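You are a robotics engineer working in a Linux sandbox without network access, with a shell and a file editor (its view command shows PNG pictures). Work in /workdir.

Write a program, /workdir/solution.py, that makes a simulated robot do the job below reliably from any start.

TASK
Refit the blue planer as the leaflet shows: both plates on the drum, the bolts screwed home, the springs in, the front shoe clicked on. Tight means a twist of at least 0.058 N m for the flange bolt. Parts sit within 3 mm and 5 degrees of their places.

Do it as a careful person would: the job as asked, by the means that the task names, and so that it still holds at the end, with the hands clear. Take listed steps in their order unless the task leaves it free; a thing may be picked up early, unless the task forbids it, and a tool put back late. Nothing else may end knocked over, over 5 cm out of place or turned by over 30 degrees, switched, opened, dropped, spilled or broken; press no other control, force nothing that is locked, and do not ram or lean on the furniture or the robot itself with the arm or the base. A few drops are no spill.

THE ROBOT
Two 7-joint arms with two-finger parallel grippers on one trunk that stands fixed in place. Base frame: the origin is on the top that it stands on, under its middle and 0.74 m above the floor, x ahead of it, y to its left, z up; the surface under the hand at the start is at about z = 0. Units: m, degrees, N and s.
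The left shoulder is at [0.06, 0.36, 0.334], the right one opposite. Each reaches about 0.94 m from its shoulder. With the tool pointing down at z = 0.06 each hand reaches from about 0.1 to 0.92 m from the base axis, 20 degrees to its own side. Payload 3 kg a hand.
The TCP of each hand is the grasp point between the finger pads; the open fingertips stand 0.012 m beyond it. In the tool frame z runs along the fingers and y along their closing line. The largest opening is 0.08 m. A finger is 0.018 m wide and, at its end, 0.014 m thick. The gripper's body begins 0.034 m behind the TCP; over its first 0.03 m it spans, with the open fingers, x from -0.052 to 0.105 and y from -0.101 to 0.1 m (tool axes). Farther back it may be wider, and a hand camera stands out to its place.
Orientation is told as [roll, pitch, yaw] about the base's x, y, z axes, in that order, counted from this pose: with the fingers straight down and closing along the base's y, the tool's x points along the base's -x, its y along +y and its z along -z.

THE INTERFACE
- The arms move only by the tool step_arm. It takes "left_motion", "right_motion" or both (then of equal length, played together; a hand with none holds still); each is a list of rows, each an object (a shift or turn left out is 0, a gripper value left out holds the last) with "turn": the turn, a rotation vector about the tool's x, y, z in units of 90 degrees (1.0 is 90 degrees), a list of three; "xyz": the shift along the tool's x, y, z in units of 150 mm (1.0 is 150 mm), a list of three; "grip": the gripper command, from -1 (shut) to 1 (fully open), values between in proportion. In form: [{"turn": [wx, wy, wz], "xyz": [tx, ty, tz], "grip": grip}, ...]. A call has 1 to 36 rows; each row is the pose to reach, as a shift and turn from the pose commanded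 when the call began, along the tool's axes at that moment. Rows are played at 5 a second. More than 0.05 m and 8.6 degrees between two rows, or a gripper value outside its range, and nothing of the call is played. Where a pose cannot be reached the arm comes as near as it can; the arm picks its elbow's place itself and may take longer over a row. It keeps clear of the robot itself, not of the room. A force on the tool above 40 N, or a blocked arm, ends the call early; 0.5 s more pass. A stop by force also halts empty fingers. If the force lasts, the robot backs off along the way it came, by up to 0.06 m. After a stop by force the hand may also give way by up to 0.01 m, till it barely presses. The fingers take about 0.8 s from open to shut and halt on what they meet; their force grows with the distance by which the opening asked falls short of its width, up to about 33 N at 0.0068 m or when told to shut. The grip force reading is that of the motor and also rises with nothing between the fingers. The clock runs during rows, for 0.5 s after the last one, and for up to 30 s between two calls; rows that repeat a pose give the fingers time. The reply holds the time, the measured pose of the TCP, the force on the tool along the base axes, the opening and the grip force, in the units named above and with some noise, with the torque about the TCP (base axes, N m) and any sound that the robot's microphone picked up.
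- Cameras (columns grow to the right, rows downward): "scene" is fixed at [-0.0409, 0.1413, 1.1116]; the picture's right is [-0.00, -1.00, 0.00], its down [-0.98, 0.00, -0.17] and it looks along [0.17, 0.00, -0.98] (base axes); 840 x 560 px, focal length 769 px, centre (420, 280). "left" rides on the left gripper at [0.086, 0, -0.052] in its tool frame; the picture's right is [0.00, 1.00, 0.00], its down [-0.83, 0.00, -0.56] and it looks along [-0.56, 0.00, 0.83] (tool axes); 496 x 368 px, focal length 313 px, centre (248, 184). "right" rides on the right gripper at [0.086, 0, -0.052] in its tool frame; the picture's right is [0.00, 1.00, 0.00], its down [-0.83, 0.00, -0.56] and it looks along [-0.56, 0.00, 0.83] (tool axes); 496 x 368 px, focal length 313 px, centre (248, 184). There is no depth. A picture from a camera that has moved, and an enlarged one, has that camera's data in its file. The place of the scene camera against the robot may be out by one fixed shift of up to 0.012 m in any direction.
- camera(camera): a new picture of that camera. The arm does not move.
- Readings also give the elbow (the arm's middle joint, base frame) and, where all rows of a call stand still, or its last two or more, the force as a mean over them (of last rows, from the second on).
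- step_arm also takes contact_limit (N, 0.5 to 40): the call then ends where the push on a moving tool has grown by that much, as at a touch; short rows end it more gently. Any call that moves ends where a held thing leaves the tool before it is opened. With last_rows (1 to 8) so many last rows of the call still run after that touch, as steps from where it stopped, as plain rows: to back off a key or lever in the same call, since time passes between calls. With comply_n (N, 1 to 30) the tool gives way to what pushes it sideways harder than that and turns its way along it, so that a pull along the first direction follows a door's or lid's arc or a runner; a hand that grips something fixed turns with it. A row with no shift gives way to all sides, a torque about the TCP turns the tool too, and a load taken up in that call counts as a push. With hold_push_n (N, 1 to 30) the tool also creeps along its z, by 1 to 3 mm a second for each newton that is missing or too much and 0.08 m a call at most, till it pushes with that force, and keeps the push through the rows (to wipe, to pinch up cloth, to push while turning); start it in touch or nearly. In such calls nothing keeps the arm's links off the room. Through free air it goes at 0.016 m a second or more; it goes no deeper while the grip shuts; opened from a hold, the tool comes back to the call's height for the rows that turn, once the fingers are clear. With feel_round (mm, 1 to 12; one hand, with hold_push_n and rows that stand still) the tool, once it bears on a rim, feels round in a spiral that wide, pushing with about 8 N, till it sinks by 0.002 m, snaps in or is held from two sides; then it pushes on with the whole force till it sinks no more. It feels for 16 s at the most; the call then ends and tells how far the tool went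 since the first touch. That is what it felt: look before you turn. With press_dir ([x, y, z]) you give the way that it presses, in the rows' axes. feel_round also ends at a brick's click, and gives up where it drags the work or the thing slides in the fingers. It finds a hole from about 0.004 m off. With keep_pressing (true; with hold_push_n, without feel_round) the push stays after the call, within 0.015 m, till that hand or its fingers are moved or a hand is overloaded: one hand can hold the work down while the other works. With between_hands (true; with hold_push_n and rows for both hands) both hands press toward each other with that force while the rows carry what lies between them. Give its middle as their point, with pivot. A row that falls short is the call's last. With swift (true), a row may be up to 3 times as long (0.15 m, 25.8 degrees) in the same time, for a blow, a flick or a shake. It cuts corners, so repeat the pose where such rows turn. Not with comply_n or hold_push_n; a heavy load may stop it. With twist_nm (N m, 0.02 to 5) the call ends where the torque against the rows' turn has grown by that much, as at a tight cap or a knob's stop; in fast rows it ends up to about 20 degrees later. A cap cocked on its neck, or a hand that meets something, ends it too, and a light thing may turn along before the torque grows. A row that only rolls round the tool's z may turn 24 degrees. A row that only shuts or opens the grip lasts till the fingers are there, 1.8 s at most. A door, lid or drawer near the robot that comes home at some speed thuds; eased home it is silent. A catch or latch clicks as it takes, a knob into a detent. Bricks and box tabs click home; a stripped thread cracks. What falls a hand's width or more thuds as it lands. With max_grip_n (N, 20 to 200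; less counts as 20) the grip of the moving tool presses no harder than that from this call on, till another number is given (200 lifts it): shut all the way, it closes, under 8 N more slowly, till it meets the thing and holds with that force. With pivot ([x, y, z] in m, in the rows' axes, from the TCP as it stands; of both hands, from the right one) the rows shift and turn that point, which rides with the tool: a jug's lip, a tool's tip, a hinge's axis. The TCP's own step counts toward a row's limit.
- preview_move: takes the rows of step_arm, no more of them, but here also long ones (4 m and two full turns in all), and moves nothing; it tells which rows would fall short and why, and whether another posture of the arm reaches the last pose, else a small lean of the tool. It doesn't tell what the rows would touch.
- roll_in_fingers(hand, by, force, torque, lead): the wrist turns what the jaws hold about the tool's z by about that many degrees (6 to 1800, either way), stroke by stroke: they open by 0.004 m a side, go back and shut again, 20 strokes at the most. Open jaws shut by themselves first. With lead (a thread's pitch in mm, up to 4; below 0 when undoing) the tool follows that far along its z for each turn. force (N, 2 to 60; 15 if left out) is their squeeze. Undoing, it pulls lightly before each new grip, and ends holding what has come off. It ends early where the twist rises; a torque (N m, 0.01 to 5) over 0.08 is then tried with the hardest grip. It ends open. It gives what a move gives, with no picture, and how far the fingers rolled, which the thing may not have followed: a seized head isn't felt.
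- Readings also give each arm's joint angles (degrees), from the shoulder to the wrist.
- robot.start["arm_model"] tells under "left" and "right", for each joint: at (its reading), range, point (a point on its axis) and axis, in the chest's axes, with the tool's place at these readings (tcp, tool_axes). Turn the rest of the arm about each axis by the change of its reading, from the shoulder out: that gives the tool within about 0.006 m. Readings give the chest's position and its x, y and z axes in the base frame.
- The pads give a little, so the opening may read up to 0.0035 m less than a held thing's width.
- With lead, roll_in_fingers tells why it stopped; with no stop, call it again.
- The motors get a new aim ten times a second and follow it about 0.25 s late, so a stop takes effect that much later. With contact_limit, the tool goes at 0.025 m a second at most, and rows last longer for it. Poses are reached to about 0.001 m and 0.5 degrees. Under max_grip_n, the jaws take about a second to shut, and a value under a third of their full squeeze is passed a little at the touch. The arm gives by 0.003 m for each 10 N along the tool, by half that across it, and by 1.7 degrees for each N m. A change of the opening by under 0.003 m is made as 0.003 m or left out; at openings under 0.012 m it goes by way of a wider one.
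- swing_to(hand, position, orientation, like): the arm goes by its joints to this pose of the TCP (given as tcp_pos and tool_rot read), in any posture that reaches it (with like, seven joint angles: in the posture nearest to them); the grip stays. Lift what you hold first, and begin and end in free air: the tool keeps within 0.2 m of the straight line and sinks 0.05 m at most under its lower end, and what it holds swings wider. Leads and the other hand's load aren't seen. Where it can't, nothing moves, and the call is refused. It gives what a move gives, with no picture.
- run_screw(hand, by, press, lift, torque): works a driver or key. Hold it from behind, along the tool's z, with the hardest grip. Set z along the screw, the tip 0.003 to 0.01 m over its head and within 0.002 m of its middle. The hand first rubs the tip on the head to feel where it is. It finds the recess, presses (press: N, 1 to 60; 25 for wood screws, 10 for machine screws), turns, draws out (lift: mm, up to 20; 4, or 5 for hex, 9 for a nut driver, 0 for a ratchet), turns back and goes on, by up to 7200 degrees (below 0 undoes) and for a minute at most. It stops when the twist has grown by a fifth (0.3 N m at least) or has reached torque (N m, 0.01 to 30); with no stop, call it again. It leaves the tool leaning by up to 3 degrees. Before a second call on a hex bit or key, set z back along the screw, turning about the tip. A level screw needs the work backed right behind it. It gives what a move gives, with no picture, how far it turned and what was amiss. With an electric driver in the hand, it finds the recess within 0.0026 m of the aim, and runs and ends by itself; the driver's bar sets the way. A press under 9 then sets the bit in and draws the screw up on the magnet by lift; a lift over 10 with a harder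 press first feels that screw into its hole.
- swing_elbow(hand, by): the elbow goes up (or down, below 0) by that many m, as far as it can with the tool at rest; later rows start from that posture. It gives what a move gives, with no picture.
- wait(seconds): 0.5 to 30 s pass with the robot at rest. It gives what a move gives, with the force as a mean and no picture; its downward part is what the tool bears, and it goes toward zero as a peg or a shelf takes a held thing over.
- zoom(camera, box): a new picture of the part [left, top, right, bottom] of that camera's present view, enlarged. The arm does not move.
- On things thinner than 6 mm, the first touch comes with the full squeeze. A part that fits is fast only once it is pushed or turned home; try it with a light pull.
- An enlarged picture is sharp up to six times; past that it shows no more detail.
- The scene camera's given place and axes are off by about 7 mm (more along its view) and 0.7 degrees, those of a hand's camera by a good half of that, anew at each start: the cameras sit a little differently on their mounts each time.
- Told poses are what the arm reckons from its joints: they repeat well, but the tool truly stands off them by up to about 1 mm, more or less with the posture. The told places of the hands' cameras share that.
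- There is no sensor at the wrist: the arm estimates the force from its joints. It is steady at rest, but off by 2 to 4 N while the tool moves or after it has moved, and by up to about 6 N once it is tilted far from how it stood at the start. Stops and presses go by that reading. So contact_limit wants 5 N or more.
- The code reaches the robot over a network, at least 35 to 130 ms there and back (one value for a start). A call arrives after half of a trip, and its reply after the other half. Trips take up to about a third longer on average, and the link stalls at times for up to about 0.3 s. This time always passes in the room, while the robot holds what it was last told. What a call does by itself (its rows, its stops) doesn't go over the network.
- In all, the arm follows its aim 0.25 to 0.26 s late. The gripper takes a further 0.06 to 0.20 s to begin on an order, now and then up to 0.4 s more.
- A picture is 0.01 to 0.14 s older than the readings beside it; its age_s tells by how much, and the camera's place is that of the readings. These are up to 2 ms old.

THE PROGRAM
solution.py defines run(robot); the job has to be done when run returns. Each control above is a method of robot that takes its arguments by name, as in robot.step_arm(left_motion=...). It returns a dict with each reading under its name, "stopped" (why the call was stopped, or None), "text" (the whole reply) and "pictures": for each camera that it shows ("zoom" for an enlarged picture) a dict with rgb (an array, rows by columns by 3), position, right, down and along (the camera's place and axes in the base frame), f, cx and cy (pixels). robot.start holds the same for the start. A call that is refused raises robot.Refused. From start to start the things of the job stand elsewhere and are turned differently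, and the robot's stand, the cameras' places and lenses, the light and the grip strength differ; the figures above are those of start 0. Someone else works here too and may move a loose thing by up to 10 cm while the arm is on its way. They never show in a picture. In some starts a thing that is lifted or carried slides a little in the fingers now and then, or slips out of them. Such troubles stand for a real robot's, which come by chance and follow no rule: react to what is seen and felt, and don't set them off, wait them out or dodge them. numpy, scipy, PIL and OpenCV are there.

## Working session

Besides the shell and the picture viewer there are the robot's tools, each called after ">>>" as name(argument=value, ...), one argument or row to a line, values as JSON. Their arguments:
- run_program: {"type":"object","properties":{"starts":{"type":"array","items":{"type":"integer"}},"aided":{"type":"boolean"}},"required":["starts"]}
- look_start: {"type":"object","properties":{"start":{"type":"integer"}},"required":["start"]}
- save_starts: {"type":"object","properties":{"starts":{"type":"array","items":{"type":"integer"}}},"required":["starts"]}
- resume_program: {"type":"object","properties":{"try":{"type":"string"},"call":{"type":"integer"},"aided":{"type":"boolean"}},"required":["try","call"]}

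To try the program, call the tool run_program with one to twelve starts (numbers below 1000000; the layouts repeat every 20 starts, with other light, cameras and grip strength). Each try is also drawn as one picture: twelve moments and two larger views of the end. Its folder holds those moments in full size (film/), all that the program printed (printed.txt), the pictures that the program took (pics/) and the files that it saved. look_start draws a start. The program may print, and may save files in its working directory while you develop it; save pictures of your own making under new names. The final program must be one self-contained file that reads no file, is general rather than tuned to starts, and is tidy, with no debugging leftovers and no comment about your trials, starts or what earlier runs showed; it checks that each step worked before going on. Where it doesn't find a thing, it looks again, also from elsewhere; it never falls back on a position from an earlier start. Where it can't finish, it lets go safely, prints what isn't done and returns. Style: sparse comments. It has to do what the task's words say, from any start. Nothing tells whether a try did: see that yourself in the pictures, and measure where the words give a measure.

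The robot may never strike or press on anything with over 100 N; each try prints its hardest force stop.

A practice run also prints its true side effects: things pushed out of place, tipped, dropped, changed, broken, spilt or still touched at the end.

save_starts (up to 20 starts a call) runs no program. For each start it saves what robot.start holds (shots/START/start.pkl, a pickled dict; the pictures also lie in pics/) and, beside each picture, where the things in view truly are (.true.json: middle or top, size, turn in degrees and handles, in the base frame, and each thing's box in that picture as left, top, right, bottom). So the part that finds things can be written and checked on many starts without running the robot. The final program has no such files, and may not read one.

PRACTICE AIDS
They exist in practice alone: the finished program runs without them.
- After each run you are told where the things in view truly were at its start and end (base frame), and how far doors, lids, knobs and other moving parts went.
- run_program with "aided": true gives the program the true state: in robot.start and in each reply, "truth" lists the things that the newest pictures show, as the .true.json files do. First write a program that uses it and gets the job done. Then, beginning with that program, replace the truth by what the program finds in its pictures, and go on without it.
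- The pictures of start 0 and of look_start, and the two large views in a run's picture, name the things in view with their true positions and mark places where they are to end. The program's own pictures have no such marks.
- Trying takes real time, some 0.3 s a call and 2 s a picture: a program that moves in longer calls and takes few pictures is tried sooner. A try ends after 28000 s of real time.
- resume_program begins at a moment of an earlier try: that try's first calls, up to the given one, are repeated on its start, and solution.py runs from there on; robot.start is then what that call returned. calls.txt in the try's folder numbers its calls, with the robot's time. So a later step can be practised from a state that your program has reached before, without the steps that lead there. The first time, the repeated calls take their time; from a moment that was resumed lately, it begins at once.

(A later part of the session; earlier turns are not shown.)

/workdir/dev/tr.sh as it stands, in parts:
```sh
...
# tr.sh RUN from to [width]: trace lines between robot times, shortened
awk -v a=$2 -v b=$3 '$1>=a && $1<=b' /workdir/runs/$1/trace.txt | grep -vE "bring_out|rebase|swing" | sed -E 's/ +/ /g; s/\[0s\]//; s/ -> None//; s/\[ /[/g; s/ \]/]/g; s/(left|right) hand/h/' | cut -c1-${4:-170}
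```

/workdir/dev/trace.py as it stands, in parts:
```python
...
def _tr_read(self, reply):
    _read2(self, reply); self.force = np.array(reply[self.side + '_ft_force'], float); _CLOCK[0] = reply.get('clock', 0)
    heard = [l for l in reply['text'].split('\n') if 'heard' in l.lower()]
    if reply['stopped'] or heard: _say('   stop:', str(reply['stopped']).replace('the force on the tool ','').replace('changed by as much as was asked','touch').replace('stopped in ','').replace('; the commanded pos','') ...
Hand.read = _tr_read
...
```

```bash
cd /workdir && grep -H "heard: snap" runs/0[34]*/trace.txt | sed -E 's/runs.//; s/.trace.txt//; s/ +/ /g; s/\(the readings.*one//; s/the force on the tool //; s/(left|right) hand//' | cut -c1-140
```

```text
030_start9: 490 stop: stopped in row 18 (): changed by as much as was asked; the ['heard: snap'] at [ 0.29 -56.01 24.98] F [-0.6 -0.5 1.5] o
034_start1: 539 stop: stopped in row 17 (): changed by as much as was asked; the ['heard: snap'] at [ -0.03 -56.2 25.03] F [-1.4 -0.8 0.9] o
034_start10: 499 stop: stopped in row 17 (): changed by as much as was asked; the ['heard: snap'] at [ 0.3 -56.7 25.18] F [-0.4 -0.7 1.7] o 
034_start11: 450 stop: stopped in row 17 (): changed by as much as was asked; the ['heard: snap'] at [ 0.89 -56.41 25.36] F [-1.6 0.8 2.2] o
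034_start13: 870 stop: stopped in row 17 (): changed by as much as was asked; the ['heard: snap'] at [ 0.12 -56.39 25.62] F [ 0.9 -2.1 2.7] 
034_start15: 485 stop: stopped in row 16 (): changed by as much as was asked; the ['heard: snap'] at [ -0.03 -57.2 25.33] F [-0.2 0.5 0.1] o
034_start19: 452 stop: stopped in row 17 (): passed its limit at 40 N (the reading ['heard: snap'] at [ -0.22 -56.1 25.41] F [-0.2 -0.7 0.7]
034_start2: 712 stop: stopped in row 15 (): changed by as much as was asked; the ['heard: snap'] at [ -0.8 -56.57 25.52] F [2.1 2. 1.2] o 12
034_start4: 623 stop: stopped in row 15 (): changed by as much as was asked; the ['heard: snap'] at [ -0.75 -56.56 25.36] F [ 1. 0.6 -0.2] o
035_start14: 1351 stop: stopped in row 17 (): changed by as much as was asked; the ['heard: snap'] at [ 0.27 -56.12 25.67] F [1.5 1.2 0. ] o
035_start9: 1212 stop: stopped in row 17 (): passed its limit at 40 N (the reading ['heard: snap'] at [ 0.57 -55.73 24.94] F [-0.7 1.4 1.7] 
043_start12: 714 stop: stopped in row 2 (): passed its limit at 40 N (the readings ['heard: snap'] at [ 0.18 -55.94 25.52] F [0.5 2.8 2.3] o
045_start1: 682 stop: None ['heard: snap'] at [ -0.38 -56.26 25.12] F [-7.4 7. 25. ] o 12.2
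045_start10: 1054 stop: None ['heard: snap'] at [ 0.07 -55.9 25.28] F [-3.3 9.5 22.9] o 12.5
045_start2: 584 stop: None ['heard: snap'] at [ -0.29 -55.99 25.42] F [-1.6 5.9 23.5] o 12.3
045_start3: 662 stop: None ['heard: snap'] at [ -0.33 -56.46 25.66] F [-8.4 6.9 24. ] o 12.5
045_start4: 1158 stop: None ['heard: snap'] at [ -0.32 -55.77 25.19] F [-4.2 8.7 21.9] o 11.8
045_start5: 766 stop: None ['heard: snap'] at [ -0.62 -56.53 25.07] F [-9.4 7.5 26. ] o 11.8
049_start0: 2607 stop: None ['heard: snap'] at [ -0.48 -58.17 25.48] F [-3. 4.6 19.9] o 12.2
049_start10: 496 stop: None ['heard: snap'] at [ 0.24 -55.69 25.39] F [-3.1 6.9 22.4] o 11.7
049_start16: 760 stop: row 2 (): passed its limit at 40 N  ['heard: snap'] at [ -0.1 -55.81 25.35] F [1.1 0.3 3.1] o 12.3
049_start6: 1083 stop: row 2 (): passed its limit at 40 N  ['heard: snap'] at [ 0.02 -56.42 24.84] F [ 0.2 -0.2 2.4] o 12.3
049_start7: 1169 stop: None ['heard: snap'] at [ -0.58 -56.03 25.45] F [-6.4 7.7 24.5] o 11.8
```

```bash
cd /workdir; wc -l src/*; cat dev/build.sh
```

```text
  201 src/01_math.py
  126 src/02_models.py
  283 src/03_vision.py
   74 src/04_kinematics.py
  134 src/05_hand.py
   50 src/06_calib.py
  173 src/07_room.py
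  167 src/08_search.py
  268 src/09_work.py
  181 src/10_shift.py
  116 src/11_fit.py
 1773 total
#!/bin/bash
# build.sh [extra files...] : concatenates src/*.py (+ extras) into solution.py ; lib.py = src only
cd /workdir; cat src/*.py > dev/lib.py; cat src/*.py "$@" > solution.py
cd /tmp && python3 -c "import runpy; runpy.run_path('/workdir/solution.py')" && echo built
```

```bash
cd /workdir; cat src/01_math* src/02_models*
```

```text
"""Refit the planer: two plates, three bolts, two springs and the front shoe.

Lengths are in mm, angles in degrees, poses are 4x4 matrices. The planer's frame has its origin
at the drum's middle hole, x along the row of holes and y toward the rear sole.
"""
import math
from contextlib import suppress
from functools import lru_cache
from itertools import islice, product

import cv2
import numpy as np
from scipy.optimize import least_squares
from scipy.spatial import ConvexHull
from scipy.spatial.transform import Rotation

UP = np.array([0.0, 0.0, 1.0])


class Trouble(Exception):
    """A step did not work."""


class NoWay(Trouble):
    """The arm cannot get to a pose."""


# ---------------------------------------------------------------- poses

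def twist(v):
    T = np.eye(4)
    T[:3, :3] = cv2.Rodrigues(np.radians(np.asarray(v[3:6], float)))[0]
    T[:3, 3] = v[:3]
    return T


def untwist(T):
    return np.r_[T[:3, 3], Rotation.from_matrix(T[:3, :3]).as_rotvec(degrees=True)]


def at(x=0.0, y=0.0, z=0.0):
    return twist([x, y, z, 0, 0, 0])


def rx(a):
    return twist([0, 0, 0, a, 0, 0])


def ry(a):
    return twist([0, 0, 0, 0, a, 0])


def rz(a):
    return twist([0, 0, 0, 0, 0, a])


def pose(axes, metres):
    T = at(*np.array(metres) * 1000)
    T[:3, :3] = Rotation.from_matrix(np.array(axes).T).as_matrix()
    return T


def inv(T):
    out = np.eye(4)
    out[:3, :3] = T[:3, :3].T
    out[:3, 3] = -T[:3, :3].T @ T[:3, 3]
    return out


def carry(T, points):
    return np.asarray(points, float) @ T[:3, :3].T + T[:3, 3]


def unit(v):
    return v / (np.linalg.norm(v, axis=-1, keepdims=True) + 1e-12)


def angle(a, b):
    return math.degrees(math.acos(np.clip(unit(a) @ unit(b), -1, 1)))


def heading(v):
    return math.degrees(math.atan2(v[1], v[0]))


def gap(A, B):
    v = untwist(inv(A) @ B)
    return np.linalg.norm(v[:3]), np.linalg.norm(v[3:])


def aligned(T, axis, direction):
    """T turned about its own origin by the least that lays one of its axes along a direction."""
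    normal = np.cross(T[:3, axis], direction)
    out = twist(np.r_[0, 0, 0, unit(normal) * angle(T[:3, axis], direction)]) @ T
    out[:3, 3] = T[:3, 3]
    return out


def polyline(start, vias, length, turn):
    """Poses from the start through the vias, in steps of at most this length and turn."""
    path = []
    for A, B in zip([start, *vias], vias):
        v = untwist(inv(A) @ B)
        count = math.ceil(max(np.linalg.norm(v[:3]) / length, np.linalg.norm(v[3:]) / turn, 1e-6))
        path += [A @ twist(v * (i + 1) / count) for i in range(count)]
    return path


def raised(T, height):
    return at(z=max(0.0, height - T[2, 3])) @ T


DOWN = ry(180)


# ---------------------------------------------------------------- shapes

def box(xs, ys, zs):
    return np.array(list(product(xs, ys, zs)), float)


def span(reach, step):
    return np.arange(-(reach // step), reach // step + 1) * step


def lathe(profile, x=0.0, y=0.0, sides=24):
    a = np.arange(sides) * 2 * np.pi / sides
    return np.vstack([np.c_[x + r * np.cos(a), y + r * np.sin(a), np.full(sides, z)] for r, z in profile])


def skin(solids, step):
    """Points about a step apart on the faces of convex solids."""
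    points = list(solids)
    for solid in solids:
        for a, b, c in solid[ConvexHull(solid).simplices]:
            count = math.ceil(2 * max(map(np.linalg.norm, (a - b, b - c, c - a))) / step)
            u, v = np.indices((count + 1, count + 1)).reshape(2, -1, 1) / count
            points.append((a + u * (b - a) + v * (c - a))[(u + v).ravel() < 1.001])
    points = np.vstack(points)
    return points[np.unique((points / step).round(), axis=0, return_index=True)[1]]


class Shape:
    """Convex solids, with rings and lines on their faces; hidden solids only block the view.

    With a wire's radius, the lines are bright wires that run inside the hidden solids.
    """

    def __init__(self, solids, rings=(), hidden=(), lines=(), step=1.5, wire=0.0):
        planes, rows, self.wire = [], [], wire
        for k, solid in enumerate([*solids, *hidden]):
            hull = ConvexHull(solid)
            planes.append(np.unique(hull.equations.round(5), axis=0))
            for i, j in product(range(len(hull.simplices) * (k < len(solids))), range(3)):
                n, m = hull.equations[i, :3], hull.equations[hull.neighbors[i, j], :3]
                if hull.neighbors[i, j] > i and n @ m < 0.9999:
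                    rows += self.samples(*solid[np.delete(hull.simplices[i], j)], n, m, step)
        for a, b, *normals in lines:
            rows += self.samples(np.array(a, float), np.array(b, float), normals[0], normals[-1], step)
        for x, y, z, r, side in rings:
            for a in np.linspace(0, 2 * np.pi, max(20, int(12 * r / step)), endpoint=False):
                c, s = math.cos(a), math.sin(a)
                rows.append([x + r * c, y + r * s, z, -s, c, 0, 0, 0, side, 0, 0, side])
        self.points, self.tangents, self.n, self.m = np.split(np.array(rows).reshape(-1, 12), 4, axis=1)
        self.corners = np.vstack([*solids, *hidden] or [self.points])
        self.planes = np.vstack(planes or [(0, 0, 0, 1)]).astype(np.float32)
        self.firsts = np.cumsum([0] + [len(p) for p in planes[:-1]])
        bend = (self.n * self.m).sum(1)
        self.sharp = (bend < 0.82) | (bend > 0.9999)

    @staticmethod
    def samples(a, b, n, m, step):
        count = max(1, round(np.linalg.norm(b - a) / step))
        return [np.r_[a + (b - a) * (i + 0.5) / count, unit(b - a), n, m] for i in range(count)]

    def heights(self, points):
        return self.planes[:, :3] @ points.T.astype(np.float32) + self.planes[:, 3:]

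    def distance(self, points):
        return np.maximum.reduceat(self.heights(points), self.firsts).min(0)

    def hides(self, points, eye, grow=-0.15):
        height = self.heights(points)
        rate = self.heights(eye[None]) - height
        t = (grow - height) / np.where(np.abs(rate) < 1e-6, 1e-6, rate)
        enter = np.maximum.reduceat(np.where(rate <= -1e-6, t, 0), self.firsts)
        leave = np.minimum.reduceat(np.where(rate > -1e-6, t, 1), self.firsts)
        return (enter.clip(0) < leave.clip(None, 1)).any(0)

    def outline(self, T, blockers=()):
        """Visible edge points of the shape at T; T and the blockers' poses are in the camera's frame."""
        eye = inv(T)[:3, 3]
        front = ((eye - self.points) * self.n).sum(1) > 0
        other = ((eye - self.points) * self.m).sum(1) > 0
        seen = np.flatnonzero((front != other) | (front & self.sharp))
        seen = seen[~self.hides(self.points[seen] + 1.3 * self.wire * unit(eye - self.points[seen]), eye)]
        for shape, B, grow in blockers:
            seen = seen[~shape.hides(carry(inv(B) @ T, self.points[seen]), inv(B)[:3, 3], grow)]
        return seen


# ---------------------------------------------------------------- what the things look like

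BENCH = -152.0
HOLES = (-27.0, 0.0, 27.0)
POCKETS = ((-22.0, -56.0), (22.0, -56.0))
FRONT, SOLE = -4.7, 13.3

PLANER = Shape(
    [box((-38.9, 38.9), (-84.8, -28.0), (-16, FRONT)), box((-12.2, 12.2), (-27.8, -21.7), (-12, -3.1)),
     box((-40.5, 40.5), (25.9, 191.7), (5.7, SOLE))],
    [(x, 0, 0, 2.65, 1) for x in HOLES] + [(x, y, FRONT, 7.9, 1) for x, y in POCKETS]
    + [(x, y, SOLE, 6.0, 1) for x in (-22.5, 22.5) for y in (46.1, 161.3)],
    [box((-40, 40), (-20, 20), (-30, 0)), box((-50, -41), (-27, 130), (-60, 4)),
     box((41, 50), (-27, 40), (-60, 4))], step=2.5)


def finger_solids(side):
    tip = [(s * x, y, z) for x, z in ((8.8, -5.85), (8.8, 7), (7.4, 10.5), (3.8, 12))
           for y in (0, 14.4) for s in (-1, 1)]
    stem = np.vstack([box((-9, 9), (8, 16), (-5.85,)), box((-11, 11), (4, 27), (-24, -36))])
    return [np.array(solid) * [1, side, 1] for solid in (tip, stem)]


PAD_LINES = np.array([((8.8, 0.5, -5.85), (8.8, 8.5, -5.85)), ((-8.8, 0.5, -5.85), (-8.8, 7, -5.85)),
                      ((8.8, 9.5, -4.5), (8.8, 9.5, 6.5)), ((8.8, 14.45, -4.5), (8.8, 14.4, 6.5)),
                      ((7.5, 1, 10.32), (7.5, 12, 10.32)), ((8, 0, -5.85), (3, 0, -5.85)),
                      ((-8, 0, -5.85), (-3, 0, -5.85))])
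FINGERS = {s: Shape([], hidden=finger_solids(s)) for s in (-1, 1)}
PADS = {s: Shape([], lines=[(a, b, (1, 0, 0)) for a, b in PAD_LINES * [1, s, 1]], step=0.5) for s in (-1, 1)}
MOUNT = at(86.4, 0, -52.1) @ ry(-34.25) @ rz(90)


# What stands round the drum: x from, to, y from, to, and the top.
FIXTURES = np.array([
    (-3000, 3000, -3000, 3000, BENCH),
    (-164, -100, 95, 277, -146), (-158.5, -106, 114, 156, -128.2), (-165, -101, 182, 194, -132),
    (-165, -101, 234, 246, -132), (-168.5, -97, -133, 3.6, -146), (-166.4, -99, -108.8, -68.8, -119.5),
    (-166, -99, -44.7, -16.6, -142.5), (-84, 84, -101, 225, -133.5), (-57, 57, -73, -39, -23),
    (-38.9, 38.9, -84.8, -28, FRONT), (-41, 41, -28, -20, -3.1), (-41, 41, -20, 26, 0),
    (-40.5, 40.5, 25.9, 191.7, SOLE), (-66.5, -50, -22.5, 116, -3), (-51, -41, -31, 131, 4),
    (41, 51, -23, 42, 4), (41, 75, 42, 125, 4),
    (-25, 25, 190, 228, -10)])
PLANER_SPOTS = np.array([(0, -56, FRONT), (0, 0, 0), (0, 55, SOLE), (0, 110, SOLE), (0, 165, SOLE)])
STATION = Shape([], hidden=[box(b[:2], b[2:4], (b[4] - 30, b[4])) for b in FIXTURES[1:]])


class Kind:
    """A sort of part. Its origin is the middle of its top; it is gripped across y, depth mm deep."""

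    def __init__(self, name, shape, symmetry, height, width, depth, grain, least, rests, tray):
        self.name, self.shape, self.symmetry, self.height, self.width = name, shape, symmetry, height, width
        self.depth, self.grain, self.least, self.tray = depth, grain, least, np.array([-133, tray, -140])
        self.middle, self.round = np.array([0, 0, -height / 2]), symmetry < 90
        self.radius = np.linalg.norm(shape.corners, axis=1).max()
        self.rests = [R @ at(*-self.middle) for R in rests]


def turned(R, stop, step):
    return [rz(a) @ R for a in np.arange(0, stop, step)]


def plate(name, width, height):
    holes = [(x, 0, 3.46) for x in HOLES] + [(x, 7, 2.25) for x in (-13.5, 13.5)]
    shape = Shape([box((-39.55, 39.55), (-width / 2, width / 2), (-height, 0))], [(x, y, 0, r, 1) for x, y, r in holes])
    return Kind(name, shape, 360, height, width, height + 2, 2.5, 0.7, turned(np.eye(4), 360, 5), 185)


def bolt():
    recess = lathe([(3.4, 0)], sides=6)
    shape = Shape([lathe([(5.03, 0), (5.82, -0.62), (5.82, -5.8)], sides=6), lathe([(7, -6.15), (7, -7.03)], sides=20),
                   lathe([(2.95, -7.03), (2.95, -17.6)], sides=16)],
                  lines=[(a, b, UP) for a, b in zip(recess, np.roll(recess, 1, 0))], step=0.7)
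    rests = turned(np.eye(4), 60, 10) + turned(ry(180), 60, 15) + [
        T for tilt in (67, 102) for spin in (0, 30) for T in turned(ry(tilt) @ rz(spin), 360, 12)]
    return Kind('bolt', shape, 60, 17.6, 10, 4.7, 1.3, 0.52, rests, 185)


def spring():
    a = np.radians(np.arange(61) * 30)
    wire = np.c_[6.1 * np.cos(a), -6.1 * np.sin(a), -0.9 - 3.04 * a / 2 / np.pi]
    rods = [np.vstack([carry(aligned(at(*p), 2, b - a), lathe([(0.9, 0)], sides=6)) for p in (a, b)])
            for a, b in zip(wire, wire[1:])]
    shape = Shape([], hidden=rods, lines=[(a, b, UP, -UP) for a, b in zip(wire, wire[1:])], step=1.1, wire=0.9)
    rests = turned(np.eye(4), 360, 60) + turned(ry(90), 180, 9)
    return Kind('spring', shape, 15, 17, 14, 7, 1.0, 0.36, rests, -55)


def shoe():
    shape = Shape([box((-40.45, 40.45), (-29, 29), (-8.3, 0))]
                  + [lathe([(4, -8.3), (4, -29.3), (1.8, -33)], x, sides=12) for x in (-22, 22)],
                  lines=[((x, -29, 0), (x, 29, 0), UP) for x in (-2.2, 2.2)], step=2)
    rests = [T for R in (np.eye(4), rx(180)) for T in turned(R, 180, 7.5)]
    rests += [T for R in (rx(46), ry(56), rx(90), ry(90)) for T in turned(R, 360, 7.5)]
    return Kind('front shoe', shape, 180, 33, 58, 6, 4.0, 0.61, rests, -55)


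SETTING, CLAMP = plate('setting plate', 24.1, 2.3), plate('clamp plate', 27.1, 3.5)
PLATES = SETTING, CLAMP
BOLT, SPRING, SHOE = bolt(), spring(), shoe()
STACK = SETTING.height + CLAMP.height
BOLT_HOME, BOLT_TRAVEL = STACK + 7.03, 4.9
SEATS = ([(SETTING, at(z=SETTING.height)), (CLAMP, at(z=STACK))] + [(BOLT, at(x, 0, BOLT_HOME)) for x in (-27, 27, 0)]
         + [(SPRING, at(x, y, 3.5)) for x, y in POCKETS] + [(SHOE, at(0, -56, 13.5))])


class Thing:
    """A part at a pose; one that is only thought of names the real one."""

    def __init__(self, kind, pose, views=(), real=None):
        self.kind, self.pose, self.views, self.real, self.seated = kind, pose, list(views), real or self, False

    @property
    def middle(self):
        return carry(self.pose, self.kind.middle)

    @property
    def corners(self):
        return carry(self.pose, self.kind.shape.corners)

    @property
    def tilt(self):
        return angle(self.pose[:3, 2], UP)

    @property
    def lying(self):
        return self.kind.round and self.tilt > 40
```

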